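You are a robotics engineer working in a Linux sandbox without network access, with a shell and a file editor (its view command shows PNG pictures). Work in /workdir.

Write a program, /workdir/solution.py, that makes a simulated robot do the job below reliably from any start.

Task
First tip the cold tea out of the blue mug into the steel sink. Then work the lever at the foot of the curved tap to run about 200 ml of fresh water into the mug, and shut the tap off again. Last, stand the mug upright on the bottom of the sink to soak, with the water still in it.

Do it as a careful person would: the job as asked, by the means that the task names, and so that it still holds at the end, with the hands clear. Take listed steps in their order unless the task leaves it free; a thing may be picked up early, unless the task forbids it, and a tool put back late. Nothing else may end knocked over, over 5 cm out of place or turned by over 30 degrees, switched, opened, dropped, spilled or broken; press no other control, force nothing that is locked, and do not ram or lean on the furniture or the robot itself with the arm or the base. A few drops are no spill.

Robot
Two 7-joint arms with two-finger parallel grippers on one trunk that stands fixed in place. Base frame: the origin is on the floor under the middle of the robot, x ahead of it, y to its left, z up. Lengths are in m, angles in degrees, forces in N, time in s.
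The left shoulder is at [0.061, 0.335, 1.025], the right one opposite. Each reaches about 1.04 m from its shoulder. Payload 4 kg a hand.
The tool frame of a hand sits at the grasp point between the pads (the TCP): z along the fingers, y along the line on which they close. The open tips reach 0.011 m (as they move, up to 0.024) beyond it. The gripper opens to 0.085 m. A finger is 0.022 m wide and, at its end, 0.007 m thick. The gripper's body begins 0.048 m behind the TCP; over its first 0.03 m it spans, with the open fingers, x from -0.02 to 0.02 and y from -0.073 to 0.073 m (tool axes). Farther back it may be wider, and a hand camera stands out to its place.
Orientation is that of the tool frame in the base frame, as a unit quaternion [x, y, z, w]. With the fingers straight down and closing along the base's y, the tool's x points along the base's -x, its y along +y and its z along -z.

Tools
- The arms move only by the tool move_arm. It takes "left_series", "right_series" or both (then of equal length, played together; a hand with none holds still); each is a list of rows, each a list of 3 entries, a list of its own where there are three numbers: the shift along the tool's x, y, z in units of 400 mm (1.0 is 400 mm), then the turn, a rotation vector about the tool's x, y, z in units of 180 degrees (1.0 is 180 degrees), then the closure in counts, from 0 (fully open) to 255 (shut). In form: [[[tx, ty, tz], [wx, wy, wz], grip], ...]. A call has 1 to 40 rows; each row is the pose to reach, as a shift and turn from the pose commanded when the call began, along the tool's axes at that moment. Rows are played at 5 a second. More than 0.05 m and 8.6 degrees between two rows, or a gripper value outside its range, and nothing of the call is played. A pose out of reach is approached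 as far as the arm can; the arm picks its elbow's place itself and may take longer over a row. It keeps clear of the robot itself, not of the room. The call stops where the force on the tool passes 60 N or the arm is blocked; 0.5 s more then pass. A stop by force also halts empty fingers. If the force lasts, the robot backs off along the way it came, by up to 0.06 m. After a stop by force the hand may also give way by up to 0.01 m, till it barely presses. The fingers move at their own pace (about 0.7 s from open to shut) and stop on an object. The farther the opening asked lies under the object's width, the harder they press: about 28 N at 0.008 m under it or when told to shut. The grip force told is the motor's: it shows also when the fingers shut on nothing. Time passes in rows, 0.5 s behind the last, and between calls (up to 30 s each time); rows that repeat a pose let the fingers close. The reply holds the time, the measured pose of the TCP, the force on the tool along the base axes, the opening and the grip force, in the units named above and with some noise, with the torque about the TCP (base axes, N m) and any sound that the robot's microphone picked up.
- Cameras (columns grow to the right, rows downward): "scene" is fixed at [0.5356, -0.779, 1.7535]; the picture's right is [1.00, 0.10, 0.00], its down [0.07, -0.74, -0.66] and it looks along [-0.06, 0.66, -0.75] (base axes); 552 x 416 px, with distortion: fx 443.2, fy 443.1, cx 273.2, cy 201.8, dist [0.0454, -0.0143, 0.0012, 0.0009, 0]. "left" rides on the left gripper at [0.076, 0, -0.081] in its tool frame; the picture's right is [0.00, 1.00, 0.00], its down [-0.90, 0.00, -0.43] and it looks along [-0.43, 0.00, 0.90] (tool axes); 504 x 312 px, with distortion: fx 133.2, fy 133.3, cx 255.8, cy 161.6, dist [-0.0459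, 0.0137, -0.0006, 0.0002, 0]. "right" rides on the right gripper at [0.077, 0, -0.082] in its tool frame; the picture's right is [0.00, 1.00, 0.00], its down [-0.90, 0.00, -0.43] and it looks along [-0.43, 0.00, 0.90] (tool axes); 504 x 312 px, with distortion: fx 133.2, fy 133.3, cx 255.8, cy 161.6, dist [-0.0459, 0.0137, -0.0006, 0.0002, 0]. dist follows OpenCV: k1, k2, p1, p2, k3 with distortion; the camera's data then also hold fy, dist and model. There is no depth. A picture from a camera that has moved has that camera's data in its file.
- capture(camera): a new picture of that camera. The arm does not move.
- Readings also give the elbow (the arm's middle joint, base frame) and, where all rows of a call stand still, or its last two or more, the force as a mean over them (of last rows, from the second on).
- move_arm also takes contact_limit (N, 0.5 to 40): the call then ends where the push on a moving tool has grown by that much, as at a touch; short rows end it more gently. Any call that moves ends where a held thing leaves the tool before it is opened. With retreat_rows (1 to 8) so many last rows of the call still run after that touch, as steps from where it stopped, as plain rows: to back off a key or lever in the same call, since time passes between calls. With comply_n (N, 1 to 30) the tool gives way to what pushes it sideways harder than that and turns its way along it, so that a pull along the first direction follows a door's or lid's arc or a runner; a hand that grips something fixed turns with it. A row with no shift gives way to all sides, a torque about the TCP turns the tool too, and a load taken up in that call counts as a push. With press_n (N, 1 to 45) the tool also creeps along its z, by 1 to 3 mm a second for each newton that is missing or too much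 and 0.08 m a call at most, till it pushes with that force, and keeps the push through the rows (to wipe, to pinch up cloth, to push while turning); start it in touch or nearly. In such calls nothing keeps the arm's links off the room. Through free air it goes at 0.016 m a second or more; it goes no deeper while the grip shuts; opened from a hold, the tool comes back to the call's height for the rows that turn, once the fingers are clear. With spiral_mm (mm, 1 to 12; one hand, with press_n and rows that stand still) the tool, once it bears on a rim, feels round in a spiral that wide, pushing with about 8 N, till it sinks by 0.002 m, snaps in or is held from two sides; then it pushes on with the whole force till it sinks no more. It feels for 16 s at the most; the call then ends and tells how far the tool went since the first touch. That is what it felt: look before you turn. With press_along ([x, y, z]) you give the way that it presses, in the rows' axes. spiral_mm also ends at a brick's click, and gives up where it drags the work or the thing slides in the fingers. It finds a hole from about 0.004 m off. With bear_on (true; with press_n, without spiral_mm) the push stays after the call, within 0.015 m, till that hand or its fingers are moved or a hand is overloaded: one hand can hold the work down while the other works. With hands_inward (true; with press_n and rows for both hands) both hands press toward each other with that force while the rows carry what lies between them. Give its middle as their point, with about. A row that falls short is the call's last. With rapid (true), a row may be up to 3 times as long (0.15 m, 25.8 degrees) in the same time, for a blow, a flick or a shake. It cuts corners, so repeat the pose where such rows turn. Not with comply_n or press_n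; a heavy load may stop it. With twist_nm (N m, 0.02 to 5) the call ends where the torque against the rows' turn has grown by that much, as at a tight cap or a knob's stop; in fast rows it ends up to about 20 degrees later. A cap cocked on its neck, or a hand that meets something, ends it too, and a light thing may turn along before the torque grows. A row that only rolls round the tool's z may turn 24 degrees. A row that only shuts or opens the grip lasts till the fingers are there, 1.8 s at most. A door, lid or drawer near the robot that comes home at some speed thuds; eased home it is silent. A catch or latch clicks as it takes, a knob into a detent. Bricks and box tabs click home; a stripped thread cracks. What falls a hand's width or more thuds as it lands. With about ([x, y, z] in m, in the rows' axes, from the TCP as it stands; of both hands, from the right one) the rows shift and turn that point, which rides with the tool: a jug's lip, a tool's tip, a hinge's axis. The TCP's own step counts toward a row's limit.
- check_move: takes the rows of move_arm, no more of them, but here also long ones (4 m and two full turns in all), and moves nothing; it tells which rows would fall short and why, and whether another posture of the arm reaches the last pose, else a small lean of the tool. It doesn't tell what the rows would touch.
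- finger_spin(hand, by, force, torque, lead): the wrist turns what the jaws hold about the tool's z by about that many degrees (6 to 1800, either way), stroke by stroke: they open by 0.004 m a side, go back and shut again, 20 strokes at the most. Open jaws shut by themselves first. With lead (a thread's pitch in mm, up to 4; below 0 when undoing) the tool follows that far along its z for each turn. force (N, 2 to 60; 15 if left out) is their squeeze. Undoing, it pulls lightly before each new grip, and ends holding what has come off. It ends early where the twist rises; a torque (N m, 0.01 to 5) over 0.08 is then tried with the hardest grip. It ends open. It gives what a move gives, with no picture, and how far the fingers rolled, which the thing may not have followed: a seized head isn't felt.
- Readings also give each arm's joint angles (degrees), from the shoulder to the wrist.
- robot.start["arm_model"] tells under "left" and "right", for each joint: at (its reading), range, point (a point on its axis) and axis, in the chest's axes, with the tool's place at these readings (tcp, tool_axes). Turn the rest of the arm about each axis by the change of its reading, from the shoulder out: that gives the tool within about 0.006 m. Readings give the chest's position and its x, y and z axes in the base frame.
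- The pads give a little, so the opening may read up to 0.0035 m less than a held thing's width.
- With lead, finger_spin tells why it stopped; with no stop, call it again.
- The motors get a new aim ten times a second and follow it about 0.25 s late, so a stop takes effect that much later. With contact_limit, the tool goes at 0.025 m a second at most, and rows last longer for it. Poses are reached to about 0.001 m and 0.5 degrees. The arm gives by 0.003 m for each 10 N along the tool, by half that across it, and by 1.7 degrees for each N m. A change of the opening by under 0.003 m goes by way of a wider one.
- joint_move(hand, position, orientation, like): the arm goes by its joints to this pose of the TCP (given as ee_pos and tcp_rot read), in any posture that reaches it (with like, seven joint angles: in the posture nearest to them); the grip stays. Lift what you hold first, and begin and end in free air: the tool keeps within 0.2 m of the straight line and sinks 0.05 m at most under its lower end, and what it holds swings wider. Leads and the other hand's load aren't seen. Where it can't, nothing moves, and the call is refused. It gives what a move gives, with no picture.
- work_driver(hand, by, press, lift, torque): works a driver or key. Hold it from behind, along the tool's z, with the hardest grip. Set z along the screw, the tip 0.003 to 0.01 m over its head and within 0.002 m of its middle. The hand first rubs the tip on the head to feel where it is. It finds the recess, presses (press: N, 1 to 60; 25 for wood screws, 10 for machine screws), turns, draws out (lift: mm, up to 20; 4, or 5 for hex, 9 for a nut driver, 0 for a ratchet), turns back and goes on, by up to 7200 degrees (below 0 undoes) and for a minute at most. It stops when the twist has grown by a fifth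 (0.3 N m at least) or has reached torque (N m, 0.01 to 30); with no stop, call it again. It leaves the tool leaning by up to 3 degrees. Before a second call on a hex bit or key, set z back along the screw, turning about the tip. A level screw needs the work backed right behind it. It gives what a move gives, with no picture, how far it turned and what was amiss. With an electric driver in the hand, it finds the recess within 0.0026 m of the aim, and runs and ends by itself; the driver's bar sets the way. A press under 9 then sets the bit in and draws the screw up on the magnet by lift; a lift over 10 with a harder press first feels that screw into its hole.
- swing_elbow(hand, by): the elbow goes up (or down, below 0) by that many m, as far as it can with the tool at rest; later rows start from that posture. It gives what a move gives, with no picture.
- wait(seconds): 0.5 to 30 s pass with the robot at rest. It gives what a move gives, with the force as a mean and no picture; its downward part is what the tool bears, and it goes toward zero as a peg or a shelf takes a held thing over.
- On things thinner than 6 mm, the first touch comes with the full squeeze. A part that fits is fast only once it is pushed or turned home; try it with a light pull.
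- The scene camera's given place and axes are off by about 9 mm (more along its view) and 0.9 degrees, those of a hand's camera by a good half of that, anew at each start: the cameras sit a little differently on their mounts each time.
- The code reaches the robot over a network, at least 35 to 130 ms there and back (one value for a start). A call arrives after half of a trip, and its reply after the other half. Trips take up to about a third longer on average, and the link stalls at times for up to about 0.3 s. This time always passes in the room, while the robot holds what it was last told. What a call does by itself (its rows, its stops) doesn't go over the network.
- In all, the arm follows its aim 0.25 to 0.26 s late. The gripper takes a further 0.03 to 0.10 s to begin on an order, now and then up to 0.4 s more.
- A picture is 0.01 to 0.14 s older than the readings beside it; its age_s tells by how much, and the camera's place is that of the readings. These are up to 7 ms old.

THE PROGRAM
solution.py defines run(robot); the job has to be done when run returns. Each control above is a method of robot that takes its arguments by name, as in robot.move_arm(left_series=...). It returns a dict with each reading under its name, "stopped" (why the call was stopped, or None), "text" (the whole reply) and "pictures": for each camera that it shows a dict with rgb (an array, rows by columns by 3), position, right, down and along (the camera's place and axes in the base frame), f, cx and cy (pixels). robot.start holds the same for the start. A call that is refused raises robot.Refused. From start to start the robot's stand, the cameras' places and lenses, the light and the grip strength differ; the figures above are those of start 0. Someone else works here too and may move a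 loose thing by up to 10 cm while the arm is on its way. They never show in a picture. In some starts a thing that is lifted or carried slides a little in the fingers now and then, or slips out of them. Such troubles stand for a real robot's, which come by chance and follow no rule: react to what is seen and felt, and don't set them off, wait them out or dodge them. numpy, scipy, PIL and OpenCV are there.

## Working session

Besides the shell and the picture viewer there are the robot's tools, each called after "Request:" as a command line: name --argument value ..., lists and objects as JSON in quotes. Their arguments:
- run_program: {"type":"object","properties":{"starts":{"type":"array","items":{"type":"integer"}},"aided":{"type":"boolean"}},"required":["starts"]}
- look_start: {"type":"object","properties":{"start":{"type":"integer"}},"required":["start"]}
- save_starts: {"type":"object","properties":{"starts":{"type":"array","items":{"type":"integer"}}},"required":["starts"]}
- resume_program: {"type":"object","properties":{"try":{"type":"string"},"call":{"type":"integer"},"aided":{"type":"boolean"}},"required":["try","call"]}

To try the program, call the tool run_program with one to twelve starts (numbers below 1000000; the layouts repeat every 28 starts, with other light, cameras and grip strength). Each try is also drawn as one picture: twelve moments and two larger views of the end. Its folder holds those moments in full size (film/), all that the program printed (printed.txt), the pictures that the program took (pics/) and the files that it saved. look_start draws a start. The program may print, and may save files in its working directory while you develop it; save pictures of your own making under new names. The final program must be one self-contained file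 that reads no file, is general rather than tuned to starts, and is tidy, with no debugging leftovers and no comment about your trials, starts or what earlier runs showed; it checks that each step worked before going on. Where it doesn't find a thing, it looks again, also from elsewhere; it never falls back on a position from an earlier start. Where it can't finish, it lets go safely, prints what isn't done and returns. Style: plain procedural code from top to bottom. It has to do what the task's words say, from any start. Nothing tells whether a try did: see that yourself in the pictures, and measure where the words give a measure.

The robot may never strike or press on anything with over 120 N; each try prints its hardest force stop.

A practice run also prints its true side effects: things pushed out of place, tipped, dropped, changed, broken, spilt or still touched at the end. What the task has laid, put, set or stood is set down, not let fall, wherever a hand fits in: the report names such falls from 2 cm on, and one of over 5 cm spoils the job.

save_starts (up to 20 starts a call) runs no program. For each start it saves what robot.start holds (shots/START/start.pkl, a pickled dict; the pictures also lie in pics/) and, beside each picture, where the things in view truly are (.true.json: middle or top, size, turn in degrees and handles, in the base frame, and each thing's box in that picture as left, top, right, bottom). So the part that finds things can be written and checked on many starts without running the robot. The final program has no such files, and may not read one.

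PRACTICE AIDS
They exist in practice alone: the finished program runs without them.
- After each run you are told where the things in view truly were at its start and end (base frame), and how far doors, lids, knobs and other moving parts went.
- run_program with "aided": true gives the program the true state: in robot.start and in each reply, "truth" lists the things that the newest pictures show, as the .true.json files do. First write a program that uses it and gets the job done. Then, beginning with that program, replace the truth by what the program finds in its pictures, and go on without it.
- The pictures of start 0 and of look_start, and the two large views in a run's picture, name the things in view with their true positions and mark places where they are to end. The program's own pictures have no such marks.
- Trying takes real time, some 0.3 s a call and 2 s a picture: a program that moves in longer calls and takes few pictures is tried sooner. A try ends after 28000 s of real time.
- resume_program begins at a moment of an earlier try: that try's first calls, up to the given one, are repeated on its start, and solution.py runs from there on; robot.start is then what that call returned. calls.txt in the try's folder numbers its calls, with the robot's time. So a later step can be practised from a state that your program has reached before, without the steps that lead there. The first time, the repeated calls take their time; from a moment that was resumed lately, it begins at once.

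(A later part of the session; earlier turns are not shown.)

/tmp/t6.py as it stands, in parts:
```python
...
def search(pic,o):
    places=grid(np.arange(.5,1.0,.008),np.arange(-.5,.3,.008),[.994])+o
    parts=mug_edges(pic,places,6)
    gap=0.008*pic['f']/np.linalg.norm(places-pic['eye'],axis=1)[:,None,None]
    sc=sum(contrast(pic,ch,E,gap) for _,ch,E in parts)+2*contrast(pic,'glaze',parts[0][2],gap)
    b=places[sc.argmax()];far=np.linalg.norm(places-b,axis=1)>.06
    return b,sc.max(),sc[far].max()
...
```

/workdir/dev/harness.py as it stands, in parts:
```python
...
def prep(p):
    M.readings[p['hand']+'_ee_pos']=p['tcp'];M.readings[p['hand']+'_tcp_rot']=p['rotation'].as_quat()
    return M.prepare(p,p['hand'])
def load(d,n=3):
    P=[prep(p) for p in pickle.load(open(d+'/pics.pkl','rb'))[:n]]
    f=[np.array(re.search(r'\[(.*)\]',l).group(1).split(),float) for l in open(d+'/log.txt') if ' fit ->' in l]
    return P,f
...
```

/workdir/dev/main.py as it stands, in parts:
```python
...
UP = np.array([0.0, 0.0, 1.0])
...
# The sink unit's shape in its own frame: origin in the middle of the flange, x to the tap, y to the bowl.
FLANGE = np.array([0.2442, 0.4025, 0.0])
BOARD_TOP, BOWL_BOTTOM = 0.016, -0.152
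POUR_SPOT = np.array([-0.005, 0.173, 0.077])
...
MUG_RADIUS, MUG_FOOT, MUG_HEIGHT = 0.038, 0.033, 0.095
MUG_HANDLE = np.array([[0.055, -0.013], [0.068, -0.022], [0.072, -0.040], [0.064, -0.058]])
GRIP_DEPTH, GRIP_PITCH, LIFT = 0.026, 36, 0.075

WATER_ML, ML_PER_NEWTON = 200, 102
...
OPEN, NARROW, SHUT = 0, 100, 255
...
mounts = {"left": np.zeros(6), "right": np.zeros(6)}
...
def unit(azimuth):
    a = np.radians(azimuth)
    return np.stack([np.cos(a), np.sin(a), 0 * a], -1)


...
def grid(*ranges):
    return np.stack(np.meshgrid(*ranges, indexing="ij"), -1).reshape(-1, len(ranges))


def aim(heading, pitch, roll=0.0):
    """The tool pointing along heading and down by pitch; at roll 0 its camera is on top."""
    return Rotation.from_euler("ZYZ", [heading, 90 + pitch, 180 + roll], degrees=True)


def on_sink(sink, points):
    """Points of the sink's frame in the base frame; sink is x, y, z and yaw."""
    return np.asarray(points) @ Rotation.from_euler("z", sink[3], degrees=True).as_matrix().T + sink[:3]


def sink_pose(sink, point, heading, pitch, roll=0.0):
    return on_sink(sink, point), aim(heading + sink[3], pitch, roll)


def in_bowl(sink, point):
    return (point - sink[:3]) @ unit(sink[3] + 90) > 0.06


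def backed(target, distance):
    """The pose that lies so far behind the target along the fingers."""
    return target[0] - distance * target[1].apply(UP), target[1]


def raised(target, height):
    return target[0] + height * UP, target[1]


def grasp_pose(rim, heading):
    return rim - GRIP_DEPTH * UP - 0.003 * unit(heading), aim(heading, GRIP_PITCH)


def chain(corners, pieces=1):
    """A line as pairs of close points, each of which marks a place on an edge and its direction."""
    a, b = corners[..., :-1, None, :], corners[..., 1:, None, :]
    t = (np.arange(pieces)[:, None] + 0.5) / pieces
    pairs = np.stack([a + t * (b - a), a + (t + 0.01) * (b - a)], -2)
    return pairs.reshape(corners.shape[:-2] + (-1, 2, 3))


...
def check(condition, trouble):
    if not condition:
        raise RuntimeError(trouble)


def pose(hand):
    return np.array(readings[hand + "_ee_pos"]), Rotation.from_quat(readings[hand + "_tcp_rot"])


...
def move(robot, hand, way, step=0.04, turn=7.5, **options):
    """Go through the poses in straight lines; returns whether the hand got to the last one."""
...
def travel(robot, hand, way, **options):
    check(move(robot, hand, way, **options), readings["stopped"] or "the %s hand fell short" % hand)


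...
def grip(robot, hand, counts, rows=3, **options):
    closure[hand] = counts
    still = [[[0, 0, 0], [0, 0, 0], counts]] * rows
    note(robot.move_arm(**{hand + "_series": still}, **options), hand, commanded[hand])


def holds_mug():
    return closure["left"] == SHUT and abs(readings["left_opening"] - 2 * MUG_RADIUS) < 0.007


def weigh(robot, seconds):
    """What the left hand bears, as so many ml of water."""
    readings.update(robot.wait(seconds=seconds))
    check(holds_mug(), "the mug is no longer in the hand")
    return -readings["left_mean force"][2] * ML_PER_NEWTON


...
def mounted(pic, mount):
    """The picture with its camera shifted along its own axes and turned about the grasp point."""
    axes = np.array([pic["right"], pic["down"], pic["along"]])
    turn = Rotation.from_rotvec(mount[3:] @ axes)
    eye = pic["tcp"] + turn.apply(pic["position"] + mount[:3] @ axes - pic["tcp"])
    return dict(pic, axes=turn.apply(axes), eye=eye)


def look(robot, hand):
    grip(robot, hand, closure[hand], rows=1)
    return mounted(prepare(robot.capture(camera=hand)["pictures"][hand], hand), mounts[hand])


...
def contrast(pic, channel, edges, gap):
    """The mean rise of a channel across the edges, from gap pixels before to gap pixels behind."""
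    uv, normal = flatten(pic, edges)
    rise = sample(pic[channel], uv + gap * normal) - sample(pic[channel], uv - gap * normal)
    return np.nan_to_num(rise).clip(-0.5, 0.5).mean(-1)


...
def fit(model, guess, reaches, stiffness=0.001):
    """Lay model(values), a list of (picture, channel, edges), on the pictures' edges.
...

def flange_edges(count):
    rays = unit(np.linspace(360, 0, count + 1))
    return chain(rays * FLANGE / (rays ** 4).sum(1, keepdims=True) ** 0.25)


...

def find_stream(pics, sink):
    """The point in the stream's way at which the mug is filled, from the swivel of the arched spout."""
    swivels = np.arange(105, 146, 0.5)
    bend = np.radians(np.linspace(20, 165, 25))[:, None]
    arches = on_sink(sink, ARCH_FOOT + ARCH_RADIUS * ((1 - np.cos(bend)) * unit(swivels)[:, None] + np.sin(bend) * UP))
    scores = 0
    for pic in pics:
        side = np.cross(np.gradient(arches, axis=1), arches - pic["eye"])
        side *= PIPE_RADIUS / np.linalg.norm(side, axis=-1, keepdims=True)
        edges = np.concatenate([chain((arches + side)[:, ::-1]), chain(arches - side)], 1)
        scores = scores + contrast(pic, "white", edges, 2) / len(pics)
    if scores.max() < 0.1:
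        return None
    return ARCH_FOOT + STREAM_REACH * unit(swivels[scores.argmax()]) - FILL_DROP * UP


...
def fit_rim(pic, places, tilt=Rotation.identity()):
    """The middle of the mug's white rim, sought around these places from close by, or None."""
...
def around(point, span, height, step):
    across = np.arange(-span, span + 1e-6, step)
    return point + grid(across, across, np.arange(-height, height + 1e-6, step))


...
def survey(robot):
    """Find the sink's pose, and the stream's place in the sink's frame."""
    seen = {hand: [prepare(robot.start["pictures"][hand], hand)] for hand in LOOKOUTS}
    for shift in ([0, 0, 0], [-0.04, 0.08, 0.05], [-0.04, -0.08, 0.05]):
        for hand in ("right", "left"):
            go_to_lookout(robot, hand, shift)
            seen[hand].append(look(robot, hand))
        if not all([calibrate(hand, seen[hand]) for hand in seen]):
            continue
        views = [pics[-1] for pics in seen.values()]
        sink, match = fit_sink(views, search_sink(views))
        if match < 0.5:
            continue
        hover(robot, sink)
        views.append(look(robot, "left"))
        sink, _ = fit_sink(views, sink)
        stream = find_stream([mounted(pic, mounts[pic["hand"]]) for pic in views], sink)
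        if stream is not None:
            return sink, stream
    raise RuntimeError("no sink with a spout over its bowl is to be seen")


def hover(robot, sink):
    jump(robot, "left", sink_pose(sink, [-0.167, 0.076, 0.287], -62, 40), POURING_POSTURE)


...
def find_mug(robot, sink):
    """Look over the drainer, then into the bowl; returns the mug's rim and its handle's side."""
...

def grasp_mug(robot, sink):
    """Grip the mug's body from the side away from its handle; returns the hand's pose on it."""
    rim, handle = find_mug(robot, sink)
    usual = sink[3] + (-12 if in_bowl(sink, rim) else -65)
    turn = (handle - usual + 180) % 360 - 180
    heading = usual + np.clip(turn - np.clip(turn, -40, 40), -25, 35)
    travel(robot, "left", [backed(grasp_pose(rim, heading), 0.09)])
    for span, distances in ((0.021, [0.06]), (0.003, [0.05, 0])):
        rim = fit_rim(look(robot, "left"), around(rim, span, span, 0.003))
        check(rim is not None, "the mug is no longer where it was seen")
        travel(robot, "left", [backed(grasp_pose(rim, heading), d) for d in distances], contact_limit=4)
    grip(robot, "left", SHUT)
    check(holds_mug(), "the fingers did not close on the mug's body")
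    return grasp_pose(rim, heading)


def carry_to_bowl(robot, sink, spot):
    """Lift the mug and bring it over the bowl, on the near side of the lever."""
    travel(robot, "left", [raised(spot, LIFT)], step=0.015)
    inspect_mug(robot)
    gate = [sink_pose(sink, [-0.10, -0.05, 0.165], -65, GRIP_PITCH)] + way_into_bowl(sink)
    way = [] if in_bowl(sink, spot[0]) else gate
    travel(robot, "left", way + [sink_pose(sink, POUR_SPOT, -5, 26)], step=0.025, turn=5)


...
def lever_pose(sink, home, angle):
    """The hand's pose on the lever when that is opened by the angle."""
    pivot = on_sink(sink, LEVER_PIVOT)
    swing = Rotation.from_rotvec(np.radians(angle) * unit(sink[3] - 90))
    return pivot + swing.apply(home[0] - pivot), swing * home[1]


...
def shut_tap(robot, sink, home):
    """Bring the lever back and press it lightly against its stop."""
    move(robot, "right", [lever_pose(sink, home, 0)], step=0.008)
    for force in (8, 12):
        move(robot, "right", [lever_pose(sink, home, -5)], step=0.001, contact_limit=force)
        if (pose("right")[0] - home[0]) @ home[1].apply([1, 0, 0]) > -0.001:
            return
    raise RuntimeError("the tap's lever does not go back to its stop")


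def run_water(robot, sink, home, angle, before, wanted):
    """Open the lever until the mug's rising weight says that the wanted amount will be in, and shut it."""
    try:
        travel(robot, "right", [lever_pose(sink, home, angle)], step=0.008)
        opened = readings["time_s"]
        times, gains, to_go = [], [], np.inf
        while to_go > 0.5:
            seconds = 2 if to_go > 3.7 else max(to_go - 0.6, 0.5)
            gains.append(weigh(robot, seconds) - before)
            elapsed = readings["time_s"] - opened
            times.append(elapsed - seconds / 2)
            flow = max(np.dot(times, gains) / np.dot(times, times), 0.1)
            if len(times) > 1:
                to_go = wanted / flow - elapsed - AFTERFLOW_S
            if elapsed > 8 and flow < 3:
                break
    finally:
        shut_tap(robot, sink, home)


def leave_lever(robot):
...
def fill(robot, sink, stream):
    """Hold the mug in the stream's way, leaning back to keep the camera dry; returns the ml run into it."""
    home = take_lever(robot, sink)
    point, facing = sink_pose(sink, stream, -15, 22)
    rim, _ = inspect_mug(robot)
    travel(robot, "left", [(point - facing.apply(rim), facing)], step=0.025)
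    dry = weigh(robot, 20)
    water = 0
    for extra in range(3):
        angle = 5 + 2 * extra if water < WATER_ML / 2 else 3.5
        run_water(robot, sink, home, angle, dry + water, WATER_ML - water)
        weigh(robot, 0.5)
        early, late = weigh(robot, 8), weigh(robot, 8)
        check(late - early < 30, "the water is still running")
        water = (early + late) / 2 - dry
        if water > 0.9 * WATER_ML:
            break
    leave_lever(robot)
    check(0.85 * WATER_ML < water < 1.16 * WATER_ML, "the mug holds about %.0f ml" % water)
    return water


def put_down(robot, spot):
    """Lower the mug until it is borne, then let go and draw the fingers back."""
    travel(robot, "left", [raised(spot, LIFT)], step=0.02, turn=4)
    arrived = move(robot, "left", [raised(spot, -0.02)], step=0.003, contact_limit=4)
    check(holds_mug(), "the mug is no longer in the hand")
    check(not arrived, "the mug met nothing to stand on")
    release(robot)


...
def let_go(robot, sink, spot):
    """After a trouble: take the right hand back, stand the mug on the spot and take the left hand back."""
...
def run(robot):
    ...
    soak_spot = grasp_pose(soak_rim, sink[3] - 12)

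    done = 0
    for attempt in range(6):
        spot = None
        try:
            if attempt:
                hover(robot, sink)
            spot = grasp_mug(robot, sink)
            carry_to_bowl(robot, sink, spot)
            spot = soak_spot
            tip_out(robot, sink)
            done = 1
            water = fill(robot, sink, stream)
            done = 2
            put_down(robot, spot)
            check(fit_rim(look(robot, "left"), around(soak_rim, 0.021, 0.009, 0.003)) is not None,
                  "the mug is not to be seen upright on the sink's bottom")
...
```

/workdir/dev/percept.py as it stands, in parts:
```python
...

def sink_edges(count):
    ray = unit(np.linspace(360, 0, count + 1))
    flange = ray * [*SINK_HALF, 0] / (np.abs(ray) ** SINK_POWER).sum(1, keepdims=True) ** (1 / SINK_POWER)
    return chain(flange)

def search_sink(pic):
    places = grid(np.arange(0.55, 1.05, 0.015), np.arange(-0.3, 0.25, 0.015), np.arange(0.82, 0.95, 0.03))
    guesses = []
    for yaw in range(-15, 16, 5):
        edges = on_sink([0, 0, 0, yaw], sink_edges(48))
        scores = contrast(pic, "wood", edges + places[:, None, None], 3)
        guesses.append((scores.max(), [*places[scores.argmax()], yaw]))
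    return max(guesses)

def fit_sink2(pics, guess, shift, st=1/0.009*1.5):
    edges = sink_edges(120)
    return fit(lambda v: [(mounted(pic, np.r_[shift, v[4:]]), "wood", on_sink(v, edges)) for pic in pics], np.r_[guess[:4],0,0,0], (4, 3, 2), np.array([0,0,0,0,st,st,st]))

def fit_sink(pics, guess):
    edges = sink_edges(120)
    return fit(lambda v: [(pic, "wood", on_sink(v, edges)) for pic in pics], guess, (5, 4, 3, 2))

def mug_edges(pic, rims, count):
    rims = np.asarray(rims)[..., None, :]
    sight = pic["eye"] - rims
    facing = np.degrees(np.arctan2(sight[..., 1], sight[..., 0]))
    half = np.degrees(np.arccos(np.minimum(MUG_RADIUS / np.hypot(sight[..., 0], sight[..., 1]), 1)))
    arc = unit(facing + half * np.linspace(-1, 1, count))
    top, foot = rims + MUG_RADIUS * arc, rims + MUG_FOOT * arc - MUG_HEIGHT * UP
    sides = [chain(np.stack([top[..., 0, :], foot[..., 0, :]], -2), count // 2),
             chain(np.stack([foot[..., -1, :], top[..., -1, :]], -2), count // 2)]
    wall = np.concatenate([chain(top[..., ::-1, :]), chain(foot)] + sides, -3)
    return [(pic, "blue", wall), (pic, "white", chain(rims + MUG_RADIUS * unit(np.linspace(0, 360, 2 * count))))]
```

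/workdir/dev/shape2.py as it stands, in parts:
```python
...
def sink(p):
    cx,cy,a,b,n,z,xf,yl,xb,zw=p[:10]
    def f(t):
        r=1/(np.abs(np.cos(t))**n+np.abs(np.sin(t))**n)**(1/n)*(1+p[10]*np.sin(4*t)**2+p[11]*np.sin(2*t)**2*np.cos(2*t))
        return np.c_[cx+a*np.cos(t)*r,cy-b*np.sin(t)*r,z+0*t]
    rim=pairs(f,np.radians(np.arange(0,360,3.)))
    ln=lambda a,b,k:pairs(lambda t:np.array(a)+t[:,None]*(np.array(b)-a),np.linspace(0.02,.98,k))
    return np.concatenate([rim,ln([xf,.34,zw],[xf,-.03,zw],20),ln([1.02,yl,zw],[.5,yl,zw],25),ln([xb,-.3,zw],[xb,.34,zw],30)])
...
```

View /tmp/v.png

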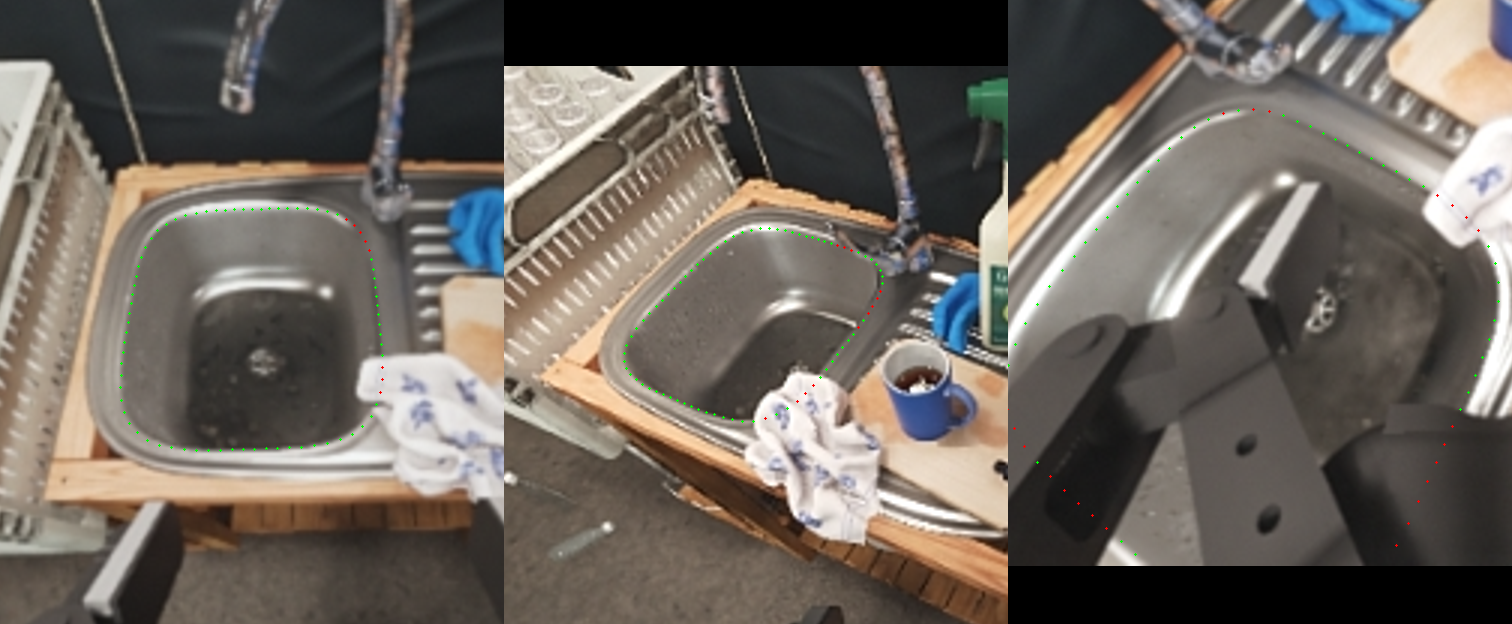

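```bash
cd /workdir && cp dev/main.py dev/main_v2.py && python3 - <<'E'
s=open('dev/main.py').read()
def rep(a,b):
    global s
    assert s.count(a)==1,a
    s=s.replace(a,b)
rep("""FLANGE = np.array([0.2442, 0.4025, 0.0])
""","""# Its outlines are rounded rectangles: middle, half sides, squareness, and the channel that rises outward.
OUTLINES = [([0.0, 0.0, 0.0], [0.2442, 0.4025, 0.0], 4.0, "brown"),
            ([-0.0128, 0.1903, -0.0026], [0.1936, 0.1698, 0.0], 3.5, "white")]
""")
a=s.index("def flange_edges");b=s.index("def find_stream")
s=s[:a]+'''def sink_edges(count):
    """The steel flange's edge against the wooden stand and the bowl's bright lip, each with its channel."""
    rays = unit(np.linspace(360, 0, count + 1))
    return [(channel, chain(middle + rays * sides / np.linalg.norm(rays, power, axis=1, keepdims=True)))
            for middle, sides, power, channel in OUTLINES]


def search_sink(pics):
    """The poses at which the sink's outlines stand out best, one for each of the three best yaws."""
    pics = [mounted(pic, mounts[pic["hand"]]) for pic in pics]
    places = grid(np.arange(0.55, 1.05, 0.015), np.arange(-0.3, 0.25, 0.015), np.arange(0.82, 0.95, 0.02))
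    guesses = []
    for yaw in range(-12, 13, 3):
        scores = sum(contrast(pic, channel, on_sink([0, 0, 0, yaw], edges) + places[:, None, None], 3)
                     for pic in pics for channel, edges in sink_edges(30))
        guesses.append((scores.max(), [*places[scores.argmax()], yaw]))
    return [guess for _, guess in sorted(guesses)[-3:]]


def fit_sink(pics, guesses):
    """Fit the sink to all pictures, and with it each camera's small turn on its mount."""
    outlines = sink_edges(100)
    turns = {"left": slice(4, 7), "right": slice(7, 10)}

    def model(v):
        turned = [mounted(pic, np.r_[mounts[pic["hand"]][:3], v[turns[pic["hand"]]]]) for pic in pics]
        return [(pic, channel, on_sink(v, edges)) for pic in turned for channel, edges in outlines]

    fits = [fit(model, np.r_[guess, np.zeros(6)], (5, 3, 3, 2, 2), np.repeat([0.001, 80], [4, 6]))
            for guess in guesses]
    values, match = max(fits, key=lambda result: result[1])
    for hand in mounts:
        mounts[hand][3:] = values[turns[hand]]
    return values[:4], match


'''+s[b:]
open('dev/main.py','w').write(s)
E
cat > dev/t15.py <<'E'
from harness import *
import time
from multiprocessing import Pool
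R=pickle.load(open('/tmp/R.pkl','rb'))
def aug(p,gain,rng):
    if gain==1: return p
    x=(p['rgb']/255.)**2.2*gain*rng.uniform(.93,1.07,3)
    x=np.where(x>.6,.6+.4*np.tanh((x-.6)/.4),x)
    return dict(p,rgb=np.clip(x**(1/2.2)*255+rng.normal(0,3,x.shape),0,255).astype('uint8'))
def job(a):
    i,gain=a;r=R[i];rng=np.random.default_rng(i)
    P=[prep(aug(p,gain,rng)) for p in r['P']]
    M.mounts['left']=np.r_[r['f'][0],0,0,0];M.mounts['right']=np.r_[r['f'][1],0,0,0]
    ms=[];_f=M.fit
    def f(*a,**k):
        x=_f(*a,**k);ms.append((round(x[1],2),round(np.linalg.norm(x[0][:3]-r['T'][:3])*1000)));return x
    M.fit=f;t=time.time()
    g=M.search_sink(P[:2]);s,m=M.fit_sink(P[:2],g);M.fit=_f;s3,m3=M.fit_sink(P,[s])
    st=M.find_stream([M.mounted(p,M.mounts[p['hand']]) for p in P],s3)
    return r['name'],(s-r['T'])*[1e3,1e3,1e3,1],m,(s3-r['T'])*[1e3,1e3,1e3,1],m3,None if st is None else M.on_sink(s3,st)-r['T'][:3],ms,time.time()-t
if __name__=='__main__':
  with Pool(2) as pool:
    for gain in map(float,sys.argv[1:]):
        O=pool.map(job,[(i,gain) for i in range(len(R))])
        E2=np.array([o[1] for o in O]);E3=np.array([o[3] for o in O]);S=np.array([o[5] for o in O if o[5] is not None])
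        print('gain',gain,'2v',E2.mean(0).round(1),E2.std(0).round(1),'3v',E3.mean(0).round(1),E3.std(0).round(1),'m2 %.2f-%.2f m3 %.2f-%.2f'%(min(o[2] for o in O),max(o[2] for o in O),min(o[4] for o in O),max(o[4] for o in O)),'stream',len(S),S.mean(0),S.std(0),'t',round(O[0][-1]))
        for o in O:
            if np.abs(o[3]-E3.mean(0))[:3].max()>3 or o[0] in('204','206'): print('  ',o[0],o[1].round(1),round(o[2],2),o[3].round(1),round(o[4],2),o[6])
        print('  wrong fits',sorted([(float(m),e) for o in O for m,e in o[6] if e>10])[::-1][:8])
E
OMP_NUM_THREADS=1 timeout 570 python3 dev/t15.py 1
```

```text
gain 1.0 2v [-1.6 -0.1 -2.4 -0.1] [0.8 1.  1.  0.1] 3v [-1.3 -1.1 -0.5 -0.1] [0.6 0.7 0.7 0.1] m2 0.63-0.80 m3 0.58-0.70 stream 36 [0.067  0.1828 0.0705] [0.0011 0.0008 0.0007] t 9
   204 [-1.4 -0.2 -2.7 -0.1] 0.63 [-1.9 -1.  -1.1 -0.1] 0.58 [(np.float64(0.63), 3), (np.float64(0.62), 3), (np.float64(0.63), 3)]
   206 [-0.7 -0.4 -1.  -0.2] 0.63 [-1.4 -1.4 -0.9 -0. ] 0.6 [(np.float64(0.63), 1), (np.float64(0.63), 1), (np.float64(0.63), 1)]
  wrong fits []
```

```bash
cd /workdir && OMP_NUM_THREADS=1 timeout 575 python3 dev/t15.py 2 0.3 | sed 's/np.float64//g'
```

```text
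gain 2.0 2v [-0.4  0.2 -2.6 -0.2] [1.2 1.1 1.  0.2] 3v [-0.8 -1.  -1.2 -0. ] [0.6 0.7 0.8 0.2] m2 0.53-0.79 m3 0.52-0.70 stream 36 [0.0681 0.1833 0.0698] [0.0011 0.0009 0.0008] t 6
   204 [ 1.1 -0.1 -3.  -0.3] 0.52 [-1.  -0.7 -2.1 -0.2] 0.52 [((0.52), 3), ((0.3), 56), ((0.4), 16)]
   206 [ 1.7 -0.2  0.2 -0.2] 0.56 [-0.8 -1.6 -2.2 -0.1] 0.57 [((0.56), 2), ((0.56), 2), ((0.55), 2)]
  wrong fits [(0.53, 17), (0.4, 16), (0.3, 56)]
gain 0.3 2v [-1.7  0.  -1.9 -0.1] [1.  1.2 0.9 0.2] 3v [-1.4 -1.1 -0.2 -0. ] [0.6 0.7 0.7 0.2] m2 0.62-0.79 m3 0.59-0.69 stream 36 [0.0665 0.1826 0.0708] [0.0011 0.0009 0.0007] t 6
   204 [-1.4  0.9 -2.2 -0.1] 0.62 [-1.8 -0.5 -0.6  0. ] 0.59 [((0.62), 3), ((0.52), 9), ((0.62), 3)]
   206 [-0.5 -0.7 -0.1 -0.3] 0.64 [-1.2 -1.8 -0.4 -0.1] 0.61 [((0.64), 1), ((0.64), 1), ((0.64), 1)]
  wrong fits []
```

```bash
cd /workdir && python3 - <<'E'
s=open('dev/main.py').read()
def rep(a,b):
    global s
    assert s.count(a)==1,a
    s=s.replace(a,b)
rep("""        if match < 0.5:
            continue
""","""        if match < 0.48:
            continue
""")
rep("""        sink, _ = fit_sink(views, sink)
        stream = find_stream([mounted(pic, mounts[pic["hand"]]) for pic in views], sink)
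        if stream is not None:
""","""        sink, match = fit_sink(views, [sink])
        stream = find_stream([mounted(pic, mounts[pic["hand"]]) for pic in views], sink)
        if match > 0.48 and stream is not None:
""")
rep("GRIP_DEPTH, GRIP_PITCH, LIFT = 0.026, 36, 0.075","GRIP_DEPTH, GRIP_PITCH, STEEP_PITCH, LIFT = 0.026, 36, 54, 0.075")
rep("""def backed(target""",'''def cramped(sink, point):
    """Whether the bowl's near wall leaves no room for the usual grip on a mug at this point."""
    return in_bowl(sink, point) and (point - sink[:3]) @ unit(sink[3]) < 0.02


def backed(target''')
rep("""def grasp_pose(rim, heading):
    return rim - GRIP_DEPTH * UP - 0.003 * unit(heading), aim(heading, GRIP_PITCH)
""","""def grasp_pose(rim, heading, pitch=GRIP_PITCH):
    return rim - GRIP_DEPTH * UP - 0.003 * unit(heading), aim(heading, pitch)
""")
a=s.index("def grasp_mug");b=s.index("def carry_to_bowl")
s=s[:a]+'''def grasp_mug(robot, sink):
    """Grip the mug's body from the side away from its handle; returns the hand's pose on it and its pitch."""
    rim, handle = find_mug(robot, sink)
    usual = sink[3] + (-12 if in_bowl(sink, rim) else -65)
    turn = (handle - usual + 180) % 360 - 180
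    heading = usual + np.clip(turn - np.clip(turn, -40, 40), -25, 35)
    pitch = STEEP_PITCH if cramped(sink, rim) else GRIP_PITCH
    travel(robot, "left", [backed(grasp_pose(rim, heading, pitch), 0.09)], contact_limit=6)
    for span, distances in ((0.021, [0.06]), (0.003, [0.05, 0])):
        rim = fit_rim(look(robot, "left"), around(rim, span, span, 0.003))
        check(rim is not None, "the mug is no longer where it was seen")
        travel(robot, "left", [backed(grasp_pose(rim, heading, pitch), d) for d in distances], contact_limit=4)
    grip(robot, "left", SHUT)
    check(holds_mug(), "the fingers did not close on the mug's body")
    return grasp_pose(rim, heading, pitch), pitch


'''+s[b:]
rep("""            spot = grasp_mug(robot, sink)
            carry_to_bowl""","""            spot, pitch = grasp_mug(robot, sink)
            if pitch == STEEP_PITCH:
                travel(robot, "left", [raised(spot, LIFT)], step=0.015)
                let_go(robot, sink, grasp_pose(soak_rim, sink[3] - 12, pitch))
                continue
            carry_to_bowl""")
rep('''    """Bring the lever back and press it lightly against its stop."""
    move(robot, "right", [lever_pose(sink, home, 0)], step=0.008)
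    for force in (8, 12):
        move(robot, "right", [lever_pose(sink, home, -5)], step=0.001, contact_limit=force)
        if (pose("right")[0] - home[0]) @ home[1].apply([1, 0, 0]) > -0.001:
            return
''','''    """Bring the lever back until its stop is felt, and keep it lightly pressed there."""
    shutting = home[1].apply([1, 0, 0])
    move(robot, "right", [lever_pose(sink, home, 0)], step=0.008)
    for force in (8, 12):
        move(robot, "right", [lever_pose(sink, home, -5)], step=0.001, contact_limit=force)
        position, facing = pose("right")
        if (position - home[0]) @ shutting > -0.001:
            move(robot, "right", [(position + 0.001 * shutting, facing)])
            return
''')
rep("""            if elapsed > 8 and flow < 3:""","""            if elapsed > 10 and flow < 2.5:""")
a=s.index("    dry = weigh(robot, 20)");b=s.index("def put_down")
s=s[:a]+'''    dry = weigh(robot, 30)
    water = 0
    for extra in range(3):
        angle = 4 + 2 * extra if water < WATER_ML / 2 else 3.5
        run_water(robot, sink, home, angle, dry + water, WATER_ML - water)
        water = weigh(robot, 15) - dry
        if water > 0.91 * WATER_ML:
            break
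    leave_lever(robot)
    later = weigh(robot, 10) - dry
    check(later - water < 25, "the water is still running")
    water = (water + later) / 2
    check(0.87 * WATER_ML < water < 1.14 * WATER_ML, "the mug holds about %.0f ml" % water)
    return water


'''+s[b:]
open('dev/main.py','w').write(s)
E
cat dev/force1.py; cat > dev/force2.py <<'E'


# ---- test tail: first put the mug somewhere else
_g = grasp_mug
_cases = [("board", .07, .03, 0), ("board", .06, -.05, 25), ("board", -.045, -.05, -15), ("board", .035, .075, -20),
          ("bowl", -.035, .19, 0), ("bowl", -.015, .25, 0), ("bowl", 0.0, .12, 0), ("bowl", .05, .26, 0)]
_first = [True]
def grasp_mug(robot, sink):
    if _first:
        _first.pop()
        import os
        kind, a, b, yaw = _cases[int(open("/workdir/dev/case.txt").read().split()[0]) % 8] if os.path.exists("/workdir/dev/case.txt") else _cases[0]
    return _g(robot, sink)
E
sed -n '/^def fit_rim/,/^def around/p' dev/main.py | head -3
```

```text
_fill = fill
_count = [0]
def fill(*a):
    r = _fill(*a); _count[0] += 1
    check(_count[0] > 1, "forced test of the retry")
    return r
def fit_rim(pic, places, tilt=Rotation.identity()):
    """The middle of the mug's white rim, sought around these places from close by, or None."""
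    radius = MUG_RADIUS + 0.6 * np.linalg.norm(places.mean(0) - pic["eye"]) / pic["f"]
```

```bash
cd /workdir && cat > dev/force2.py <<'E'


# ---- test tail: first put the mug somewhere else
import os, re, random
_g = grasp_mug
_cases = [("board", .07, .03, 0), ("board", .06, -.05, 20), ("board", -.045, -.045, -15), ("board", .035, .075, -20),
          ("bowl", -.035, .19, 0), ("bowl", -.015, .25, 0), ("bowl", 0.025, .115, 0), ("bowl", .05, .26, 0)]
_first = [True]
def grasp_mug(robot, sink):
    global cramped
    if _first:
        _first.pop()
        m = re.search(r"start(\d+)", os.getcwd())
        kind, a, b, yaw = _cases[int(m.group(1)) % 8 if m else int(robot.start["pictures"]["scene"]["rgb"].sum()) % 8]
        print("case", kind, a, b, yaw, bool(m))
        keep = cramped
        if kind == "bowl": cramped = lambda *x: True
        spot, pitch = _g(robot, sink)
        cramped = keep
        travel(robot, "left", [raised(spot, LIFT)], step=0.015)
        if kind == "board":
            let_go(robot, sink, (spot[0] + [a, b, 0], Rotation.from_euler("z", yaw, degrees=True) * spot[1]))
        else:
            travel(robot, "left", [sink_pose(sink, [-0.10, -0.05, 0.165], -65, pitch), sink_pose(sink, [-0.087, 0.075, 0.16], -65, pitch),
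                                   sink_pose(sink, [-0.046, 0.15, 0.09], -45, pitch), sink_pose(sink, [-0.03, 0.18, 0.06], -12, pitch)], step=0.025, turn=5)
            let_go(robot, sink, grasp_pose(on_sink(sink, [a, b, BOWL_BOTTOM + MUG_HEIGHT]), sink[3] - 12, pitch))
        hover(robot, sink)
    return _g(robot, sink)
E
cat dev/main.py dev/debug.py dev/force2.py > solution.py; python3 -c "import ast;ast.parse(open('solution.py').read())"
```

```text
(no output)
```

Request:
run_program --starts '[304,305,306,307,308,309,310,311]' --aided true

```text
start 304: the program ran to its end; ended at 238 s after 86 calls; force stops 0; side effects: none; picture: runs/014_start304/film.png
truly, at the start (base frame, m): mug middle [0.67, -0.218, 0.946], turned -90.0 degrees; sink bowl top [0.755, 0.17, 0.731], turned -90.0 degrees; sponge middle [0.585, -0.6, 0.896]; used plastic cup middle [0.585, -0.785, 0.944], turned -90.0 degrees; used plastic cup middle [0.65, -0.705, 0.944], turned -90.0 degrees; printed tea towel middle [0.562, -0.088, 0.901]; sink plug middle [0.67, -0.6, 0.898], turned -90.0 degrees; bottle stopper middle [0.638, -0.335, 0.911], turned -92.0 degrees
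truly, at the end (base frame, m): mug middle [0.839, 0.148, 0.778], turned -37.0 degrees; sink bowl top [0.755, 0.17, 0.731], turned -90.0 degrees; tap spout middle [0.916, 0.048, 1.117], turned to 0.0 degrees (shut 0.0, open 85.0); printed tea towel middle [0.562, -0.088, 0.901]; tap lever middle [0.867, -0.021, 0.95], turned to 0.0 degrees (shut 0.0, open 28.0); beer bottle middle [0.708, -0.343, 1.011], turned -65.0 degrees; bottle stopper middle [0.638, -0.335, 0.911], turned -94.0 degrees; sponge middle [0.585, -0.6, 0.896]; soap bottle cap middle [0.853, -0.327, 1.143], turned -67.0 degrees; plastic cup middle [0.852, 0.479, 0.901], turned 52.0 degrees; spray trigger middle [0.845, -0.207, 1.127], turned to -0.0 degrees (shut 0.0, open 22.0); chopping board middle [0.681, -0.233, 0.891], turned -95.0 degrees; microfibre cloth middle [0.876, -0.161, 0.905]
truly, parts that move: tap spout turns from 0 (shut) to 85 (open) degrees: 0 at the start, 0 to 0 on the way, 0 at the end; tap lever turns from 0 (shut) to 28 (open) degrees: 0 at the start, 0 to 4.3 on the way, 0 at the end; spray trigger turns from 0 (shut) to 22 (open) degrees: -0 at the start, -0 to -0 on the way, -0 at the end
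case board 0.07 0.03 0 True
Trouble: stopped in row 5 (left hand): the held thing left the tool; the commanded pose is now the measured one.
Done: the tap is shut and the mug stands in the sink with about 211 ml of water.

start 305: the program ran to its end; ended at 244 s after 87 calls; force stops 0; side effects: none; picture: runs/014_start305/film.png
truly, at the start (base frame, m): mug middle [0.67, -0.218, 0.946], turned -90.0 degrees; sink bowl top [0.755, 0.17, 0.731], turned -90.0 degrees; sponge middle [0.585, -0.6, 0.896]; printed tea towel middle [0.562, -0.088, 0.901]; used plastic cup middle [0.585, -0.785, 0.944], turned -90.0 degrees; used plastic cup middle [0.65, -0.705, 0.944], turned -90.0 degrees
truly, at the end (base frame, m): mug middle [0.841, 0.156, 0.778], turned -12.0 degrees; sink bowl top [0.755, 0.17, 0.731], turned -90.0 degrees; tap spout middle [0.916, 0.048, 1.117], turned to 0.0 degrees (shut 0.0, open 85.0); printed tea towel middle [0.562, -0.088, 0.901]; tap lever middle [0.867, -0.021, 0.95], turned to 0.0 degrees (shut 0.0, open 28.0); beer bottle middle [0.708, -0.343, 1.011], turned -65.0 degrees; bottle stopper middle [0.638, -0.335, 0.911], turned -94.0 degrees; sponge middle [0.585, -0.6, 0.896]; soap bottle cap middle [0.853, -0.327, 1.143], turned -67.0 degrees; spray trigger middle [0.845, -0.207, 1.127], turned to -0.0 degrees (shut 0.0, open 22.0); chopping board middle [0.681, -0.233, 0.891], turned -95.0 degrees; microfibre cloth middle [0.876, -0.161, 0.905]
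truly, parts that move: tap spout turns from 0 (shut) to 85 (open) degrees: 0 at the start, 0 to 0 on the way, 0 at the end; tap lever turns from 0 (shut) to 28 (open) degrees: 0 at the start, 0 to 4.4 on the way, 0 at the end; spray trigger turns from 0 (shut) to 22 (open) degrees: -0 at the start, -0 to -0 on the way, -0 at the end
case board 0.06 -0.05 20 True
Done: the tap is shut and the mug stands in the sink with about 199 ml of water.

start 306: the program ran to its end; ended at 250 s after 88 calls; force stops 0; side effects: none; picture: runs/014_start306/film.png
truly, at the start (base frame, m): mug middle [0.67, -0.218, 0.946], turned -90.0 degrees; sink bowl top [0.755, 0.17, 0.731], turned -90.0 degrees; sponge middle [0.585, -0.6, 0.896]; used plastic cup middle [0.585, -0.785, 0.944], turned -90.0 degrees; used plastic cup middle [0.65, -0.705, 0.944], turned -90.0 degrees; printed tea towel middle [0.562, -0.088, 0.901]; sink plug middle [0.67, -0.6, 0.898], turned -90.0 degrees; bottle stopper middle [0.638, -0.335, 0.911], turned -92.0 degrees
truly, at the end (base frame, m): mug middle [0.835, 0.143, 0.778], turned -52.0 degrees; sink bowl top [0.755, 0.17, 0.731], turned -90.0 degrees; tap spout middle [0.916, 0.048, 1.117], turned to 0.0 degrees (shut 0.0, open 85.0); printed tea towel middle [0.562, -0.088, 0.901]; tap lever middle [0.867, -0.021, 0.95], turned to 0.0 degrees (shut 0.0, open 28.0); beer bottle middle [0.708, -0.343, 1.011], turned -65.0 degrees; bottle stopper middle [0.638, -0.335, 0.911], turned -94.0 degrees; sponge middle [0.585, -0.6, 0.896]; soap bottle cap middle [0.853, -0.327, 1.143], turned -67.0 degrees; spray trigger middle [0.845, -0.207, 1.127], turned to -0.0 degrees (shut 0.0, open 22.0); chopping board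 middle [0.681, -0.233, 0.891], turned -95.0 degrees; microfibre cloth middle [0.876, -0.161, 0.905]
truly, parts that move: tap spout turns from 0 (shut) to 85 (open) degrees: 0 at the start, 0 to 0 on the way, 0 at the end; tap lever turns from 0 (shut) to 28 (open) degrees: 0 at the start, 0 to 4.1 on the way, 0 at the end; spray trigger turns from 0 (shut) to 22 (open) degrees: -0 at the start, -0 to -0 on the way, -0 at the end
case board -0.045 -0.045 -15 True
Done: the tap is shut and the mug stands in the sink with about 193 ml of water.

start 307: the program ran to its end; ended at 199 s after 114 calls; force stops 0; side effects: mug tipped; mug was dropped, not set down; picture: runs/014_start307/film.png
truly, at the start (base frame, m): mug middle [0.67, -0.218, 0.946], turned -90.0 degrees; sink bowl top [0.755, 0.17, 0.731], turned -90.0 degrees; sponge middle [0.585, -0.6, 0.896]; printed tea towel middle [0.562, -0.088, 0.901]; used plastic cup middle [0.585, -0.785, 0.944], turned -90.0 degrees; used plastic cup middle [0.65, -0.705, 0.944], turned -90.0 degrees; sink plug middle [0.67, -0.6, 0.898], turned -90.0 degrees; bottle stopper middle [0.638, -0.335, 0.911], turned -92.0 degrees
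truly, at the end (base frame, m): mug middle [0.676, 0.203, 0.762], turned 111.0 degrees; sink bowl top [0.755, 0.17, 0.731], turned -90.0 degrees; tap spout middle [0.916, 0.048, 1.117], turned to 0.0 degrees (shut 0.0, open 85.0); printed tea towel middle [0.562, -0.086, 0.899]; tap lever middle [0.867, -0.021, 0.95], turned to 0.0 degrees (shut 0.0, open 28.0); plastic cup middle [0.532, 0.474, 0.901], turned -89.0 degrees; beer bottle middle [0.708, -0.343, 1.011], turned -65.0 degrees; plastic cup middle [0.753, 0.476, 0.901], turned 5.0 degrees; bottle stopper middle [0.638, -0.335, 0.911], turned -94.0 degrees; sponge middle [0.585, -0.6, 0.896]; soap bottle cap middle [0.853, -0.327, 1.143], turned -67.0 degrees; plastic cup middle [0.852, 0.479, 0.901], turned 52.0 degrees; spray trigger middle [0.845, -0.207, 1.127], turned to -0.0 degrees (shut 0.0, open 22.0); chopping board middle [0.681, -0.233, 0.891], turned -95.0 degrees; microfibre cloth middle [0.876, -0.161, 0.905]
truly, parts that move: tap spout turns from 0 (shut) to 85 (open) degrees: 0 at the start, 0 to 0 on the way, 0 at the end; tap lever turns from 0 (shut) to 28 (open) degrees: 0 at the start, 0 to 0 on the way, 0 at the end; spray trigger turns from 0 (shut) to 22 (open) degrees: -0 at the start, -0 to -0 on the way, -0 at the end
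case board 0.035 0.075 -20 True
Trouble: stopped in row 15 (left hand): the held thing left the tool; the commanded pose is now the measured one.
Trouble: no upright blue mug is to be seen.
Trouble: no upright blue mug is to be seen.
Trouble: no upright blue mug is to be seen.
Trouble: no upright blue mug is to be seen.
Trouble: no upright blue mug is to be seen.
Not done: tipping out the tea, running the water into the mug, standing the mug in the sink.

start 308: the program ran to its end; ended at 203 s after 107 calls; force stops 0; side effects: none; picture: runs/014_start308/film.png
truly, at the start (base frame, m): mug middle [0.67, -0.268, 0.946], turned -90.0 degrees; sink bowl top [0.755, 0.12, 0.731], turned -90.0 degrees; sponge middle [0.585, -0.65, 0.896]; printed tea towel middle [0.562, -0.138, 0.901]; used plastic cup middle [0.585, -0.835, 0.944], turned -90.0 degrees; plastic cup middle [0.532, 0.424, 0.901], turned -89.0 degrees; used plastic cup middle [0.65, -0.755, 0.944], turned -90.0 degrees
truly, at the end (base frame, m): mug middle [0.744, 0.103, 0.778], turned -37.0 degrees; sink bowl top [0.755, 0.12, 0.731], turned -90.0 degrees; printed tea towel middle [0.562, -0.138, 0.901]; tap spout middle [0.916, -0.002, 1.117], turned to 0.0 degrees (shut 0.0, open 85.0); tap lever middle [0.867, -0.071, 0.95], turned to 0.0 degrees (shut 0.0, open 28.0); beer bottle middle [0.708, -0.393, 1.011], turned -65.0 degrees; plastic cup middle [0.532, 0.424, 0.901], turned -89.0 degrees; bottle stopper middle [0.638, -0.385, 0.911], turned -94.0 degrees; plastic cup middle [0.753, 0.426, 0.901], turned 5.0 degrees; soap bottle cap middle [0.853, -0.377, 1.143], turned -67.0 degrees; plastic cup middle [0.852, 0.429, 0.901], turned 52.0 degrees;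 spray trigger middle [0.845, -0.257, 1.127], turned to -0.0 degrees (shut 0.0, open 22.0); sponge middle [0.585, -0.65, 0.896]; chopping board middle [0.681, -0.283, 0.891], turned -95.0 degrees; microfibre cloth middle [0.876, -0.211, 0.905]
truly, parts that move: spray trigger turns from 0 (shut) to 22 (open) degrees: -0 at the start, -0 to -0 on the way, -0 at the end; tap spout turns from 0 (shut) to 85 (open) degrees: 0 at the start, 0 to 0 on the way, 0 at the end; tap lever turns from 0 (shut) to 28 (open) degrees: 0 at the start, 0 to 0 on the way, 0 at the end
case bowl -0.035 0.19 0 True
Trouble: no upright blue mug is to be seen.
Trouble: no upright blue mug is to be seen.
Trouble: no upright blue mug is to be seen.
Trouble: no upright blue mug is to be seen.
Trouble: no upright blue mug is to be seen.
Trouble: no upright blue mug is to be seen.
Not done: tipping out the tea, running the water into the mug, standing the mug in the sink.

start 309: the program ran to its end; ended at 192 s after 107 calls; force stops 0; side effects: none; picture: runs/014_start309/film.png
truly, at the start (base frame, m): mug middle [0.72, -0.218, 0.946], turned -90.0 degrees; sink bowl top [0.805, 0.17, 0.731], turned -90.0 degrees; printed tea towel middle [0.612, -0.088, 0.901]; sponge middle [0.635, -0.6, 0.896]
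truly, at the end (base frame, m): mug middle [0.811, 0.217, 0.778], turned -37.0 degrees; sink bowl top [0.805, 0.17, 0.731], turned -90.0 degrees; tap spout middle [0.966, 0.048, 1.117], turned to 0.0 degrees (shut 0.0, open 85.0); printed tea towel middle [0.612, -0.088, 0.901]; tap lever middle [0.917, -0.021, 0.95], turned to 0.0 degrees (shut 0.0, open 28.0); plastic cup middle [0.803, 0.476, 0.901], turned 5.0 degrees; beer bottle middle [0.758, -0.343, 1.011], turned -65.0 degrees; bottle stopper middle [0.688, -0.335, 0.911], turned -94.0 degrees; plastic cup middle [0.902, 0.479, 0.901], turned 52.0 degrees; sponge middle [0.635, -0.6, 0.896]; spray trigger middle [0.895, -0.207, 1.127], turned to -0.0 degrees (shut 0.0, open 22.0); chopping board middle [0.731, -0.233, 0.891], turned -95.0 degrees; microfibre cloth middle [0.926, -0.161, 0.905]
truly, parts that move: tap spout turns from 0 (shut) to 85 (open) degrees: 0 at the start, 0 to 0 on the way, 0 at the end; tap lever turns from 0 (shut) to 28 (open) degrees: 0 at the start, 0 to 0 on the way, 0 at the end; spray trigger turns from 0 (shut) to 22 (open) degrees: -0 at the start, -0 to -0 on the way, -0 at the end
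case bowl -0.015 0.25 0 True
Trouble: no upright blue mug is to be seen.
Trouble: no upright blue mug is to be seen.
Trouble: no upright blue mug is to be seen.
Trouble: no upright blue mug is to be seen.
Trouble: no upright blue mug is to be seen.
Trouble: no upright blue mug is to be seen.
Not done: tipping out the tea, running the water into the mug, standing the mug in the sink.

start 310: the program ran to its end; ended at 346 s after 149 calls; force stops 0; side effects: none; picture: runs/014_start310/film.png
truly, at the start (base frame, m): mug middle [0.67, -0.218, 0.946], turned -90.0 degrees; sink bowl top [0.755, 0.17, 0.731], turned -90.0 degrees; plastic cup middle [0.532, 0.474, 0.901], turned -89.0 degrees; sponge middle [0.585, -0.6, 0.896]; used plastic cup middle [0.585, -0.785, 0.944], turned -90.0 degrees; used plastic cup middle [0.65, -0.705, 0.944], turned -90.0 degrees; printed tea towel middle [0.562, -0.088, 0.901]; plastic cup middle [0.633, 0.474, 0.901], turned -42.0 degrees; tall plastic cup middle [0.52, 0.572, 0.911], turned 36.0 degrees; tall plastic cup middle [0.597, 0.541, 0.911], turned 83.0 degrees
truly, at the end (base frame, m): mug middle [0.84, 0.146, 0.778], turned -37.0 degrees; sink bowl top [0.755, 0.17, 0.731], turned -90.0 degrees; tap spout middle [0.916, 0.048, 1.117], turned to 0.0 degrees (shut 0.0, open 85.0); printed tea towel middle [0.562, -0.088, 0.901]; tap lever middle [0.867, -0.021, 0.95], turned to 0.0 degrees (shut 0.0, open 28.0); plastic cup middle [0.532, 0.474, 0.901], turned -89.0 degrees; beer bottle middle [0.708, -0.343, 1.011], turned -65.0 degrees; bottle stopper middle [0.638, -0.335, 0.911], turned -94.0 degrees; sponge middle [0.585, -0.6, 0.896]; soap bottle cap middle [0.853, -0.327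, 1.143], turned -67.0 degrees; spray trigger middle [0.845, -0.207, 1.127], turned to -0.0 degrees (shut 0.0, open 22.0); chopping board middle [0.681, -0.233, 0.891], turned -95.0 degrees; microfibre cloth middle [0.876, -0.161, 0.905]
truly, parts that move: tap spout turns from 0 (shut) to 85 (open) degrees: 0 at the start, 0 to 0 on the way, 0 at the end; tap lever turns from 0 (shut) to 28 (open) degrees: 0 at the start, 0 to 3.3 on the way, 0 at the end; spray trigger turns from 0 (shut) to 22 (open) degrees: -0 at the start, -0 to -0 on the way, -0 at the end
case bowl 0.025 0.115 0 True
Trouble: stopped in row 5 (left hand): the held thing left the tool; the commanded pose is now the measured one.
Done: the tap is shut and the mug stands in the sink with about 199 ml of water.

start 311: the program ran to its end; ended at 258 s after 95 calls; force stops 0; side effects: none; picture: runs/014_start311/film.png
truly, at the start (base frame, m): mug middle [0.67, -0.268, 0.946], turned -90.0 degrees; sink bowl top [0.755, 0.12, 0.731], turned -90.0 degrees; sponge middle [0.585, -0.65, 0.896]; plastic cup middle [0.532, 0.424, 0.901], turned -89.0 degrees; used plastic cup middle [0.585, -0.835, 0.944], turned -90.0 degrees; used plastic cup middle [0.65, -0.755, 0.944], turned -90.0 degrees
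truly, at the end (base frame, m): mug middle [0.84, 0.097, 0.778], turned -37.0 degrees; sink bowl top [0.755, 0.12, 0.731], turned -90.0 degrees; tap spout middle [0.916, -0.002, 1.117], turned to 0.0 degrees (shut 0.0, open 85.0); printed tea towel middle [0.562, -0.138, 0.901]; tap lever middle [0.867, -0.071, 0.95], turned to 0.0 degrees (shut 0.0, open 28.0); beer bottle middle [0.708, -0.393, 1.011], turned -65.0 degrees; plastic cup middle [0.532, 0.424, 0.901], turned -89.0 degrees; bottle stopper middle [0.638, -0.385, 0.911], turned -94.0 degrees; soap bottle cap middle [0.853, -0.377, 1.143], turned -67.0 degrees; spray trigger middle [0.845, -0.257, 1.127], turned to -0.0 degrees (shut 0.0, open 22.0); sponge middle [0.585, -0.65, 0.896]; chopping board middle [0.681, -0.283, 0.891], turned -95.0 degrees; microfibre cloth middle [0.876, -0.211, 0.905]
truly, parts that move: spray trigger turns from 0 (shut) to 22 (open) degrees: -0 at the start, -0 to -0 on the way, -0 at the end; tap spout turns from 0 (shut) to 85 (open) degrees: 0 at the start, 0 to 0 on the way, 0 at the end; tap lever turns from 0 (shut) to 28 (open) degrees: 0 at the start, 0 to 3.9 on the way, 0 at the end
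case bowl 0.05 0.26 0 True
Done: the tap is shut and the mug stands in the sink with about 197 ml of water.
```

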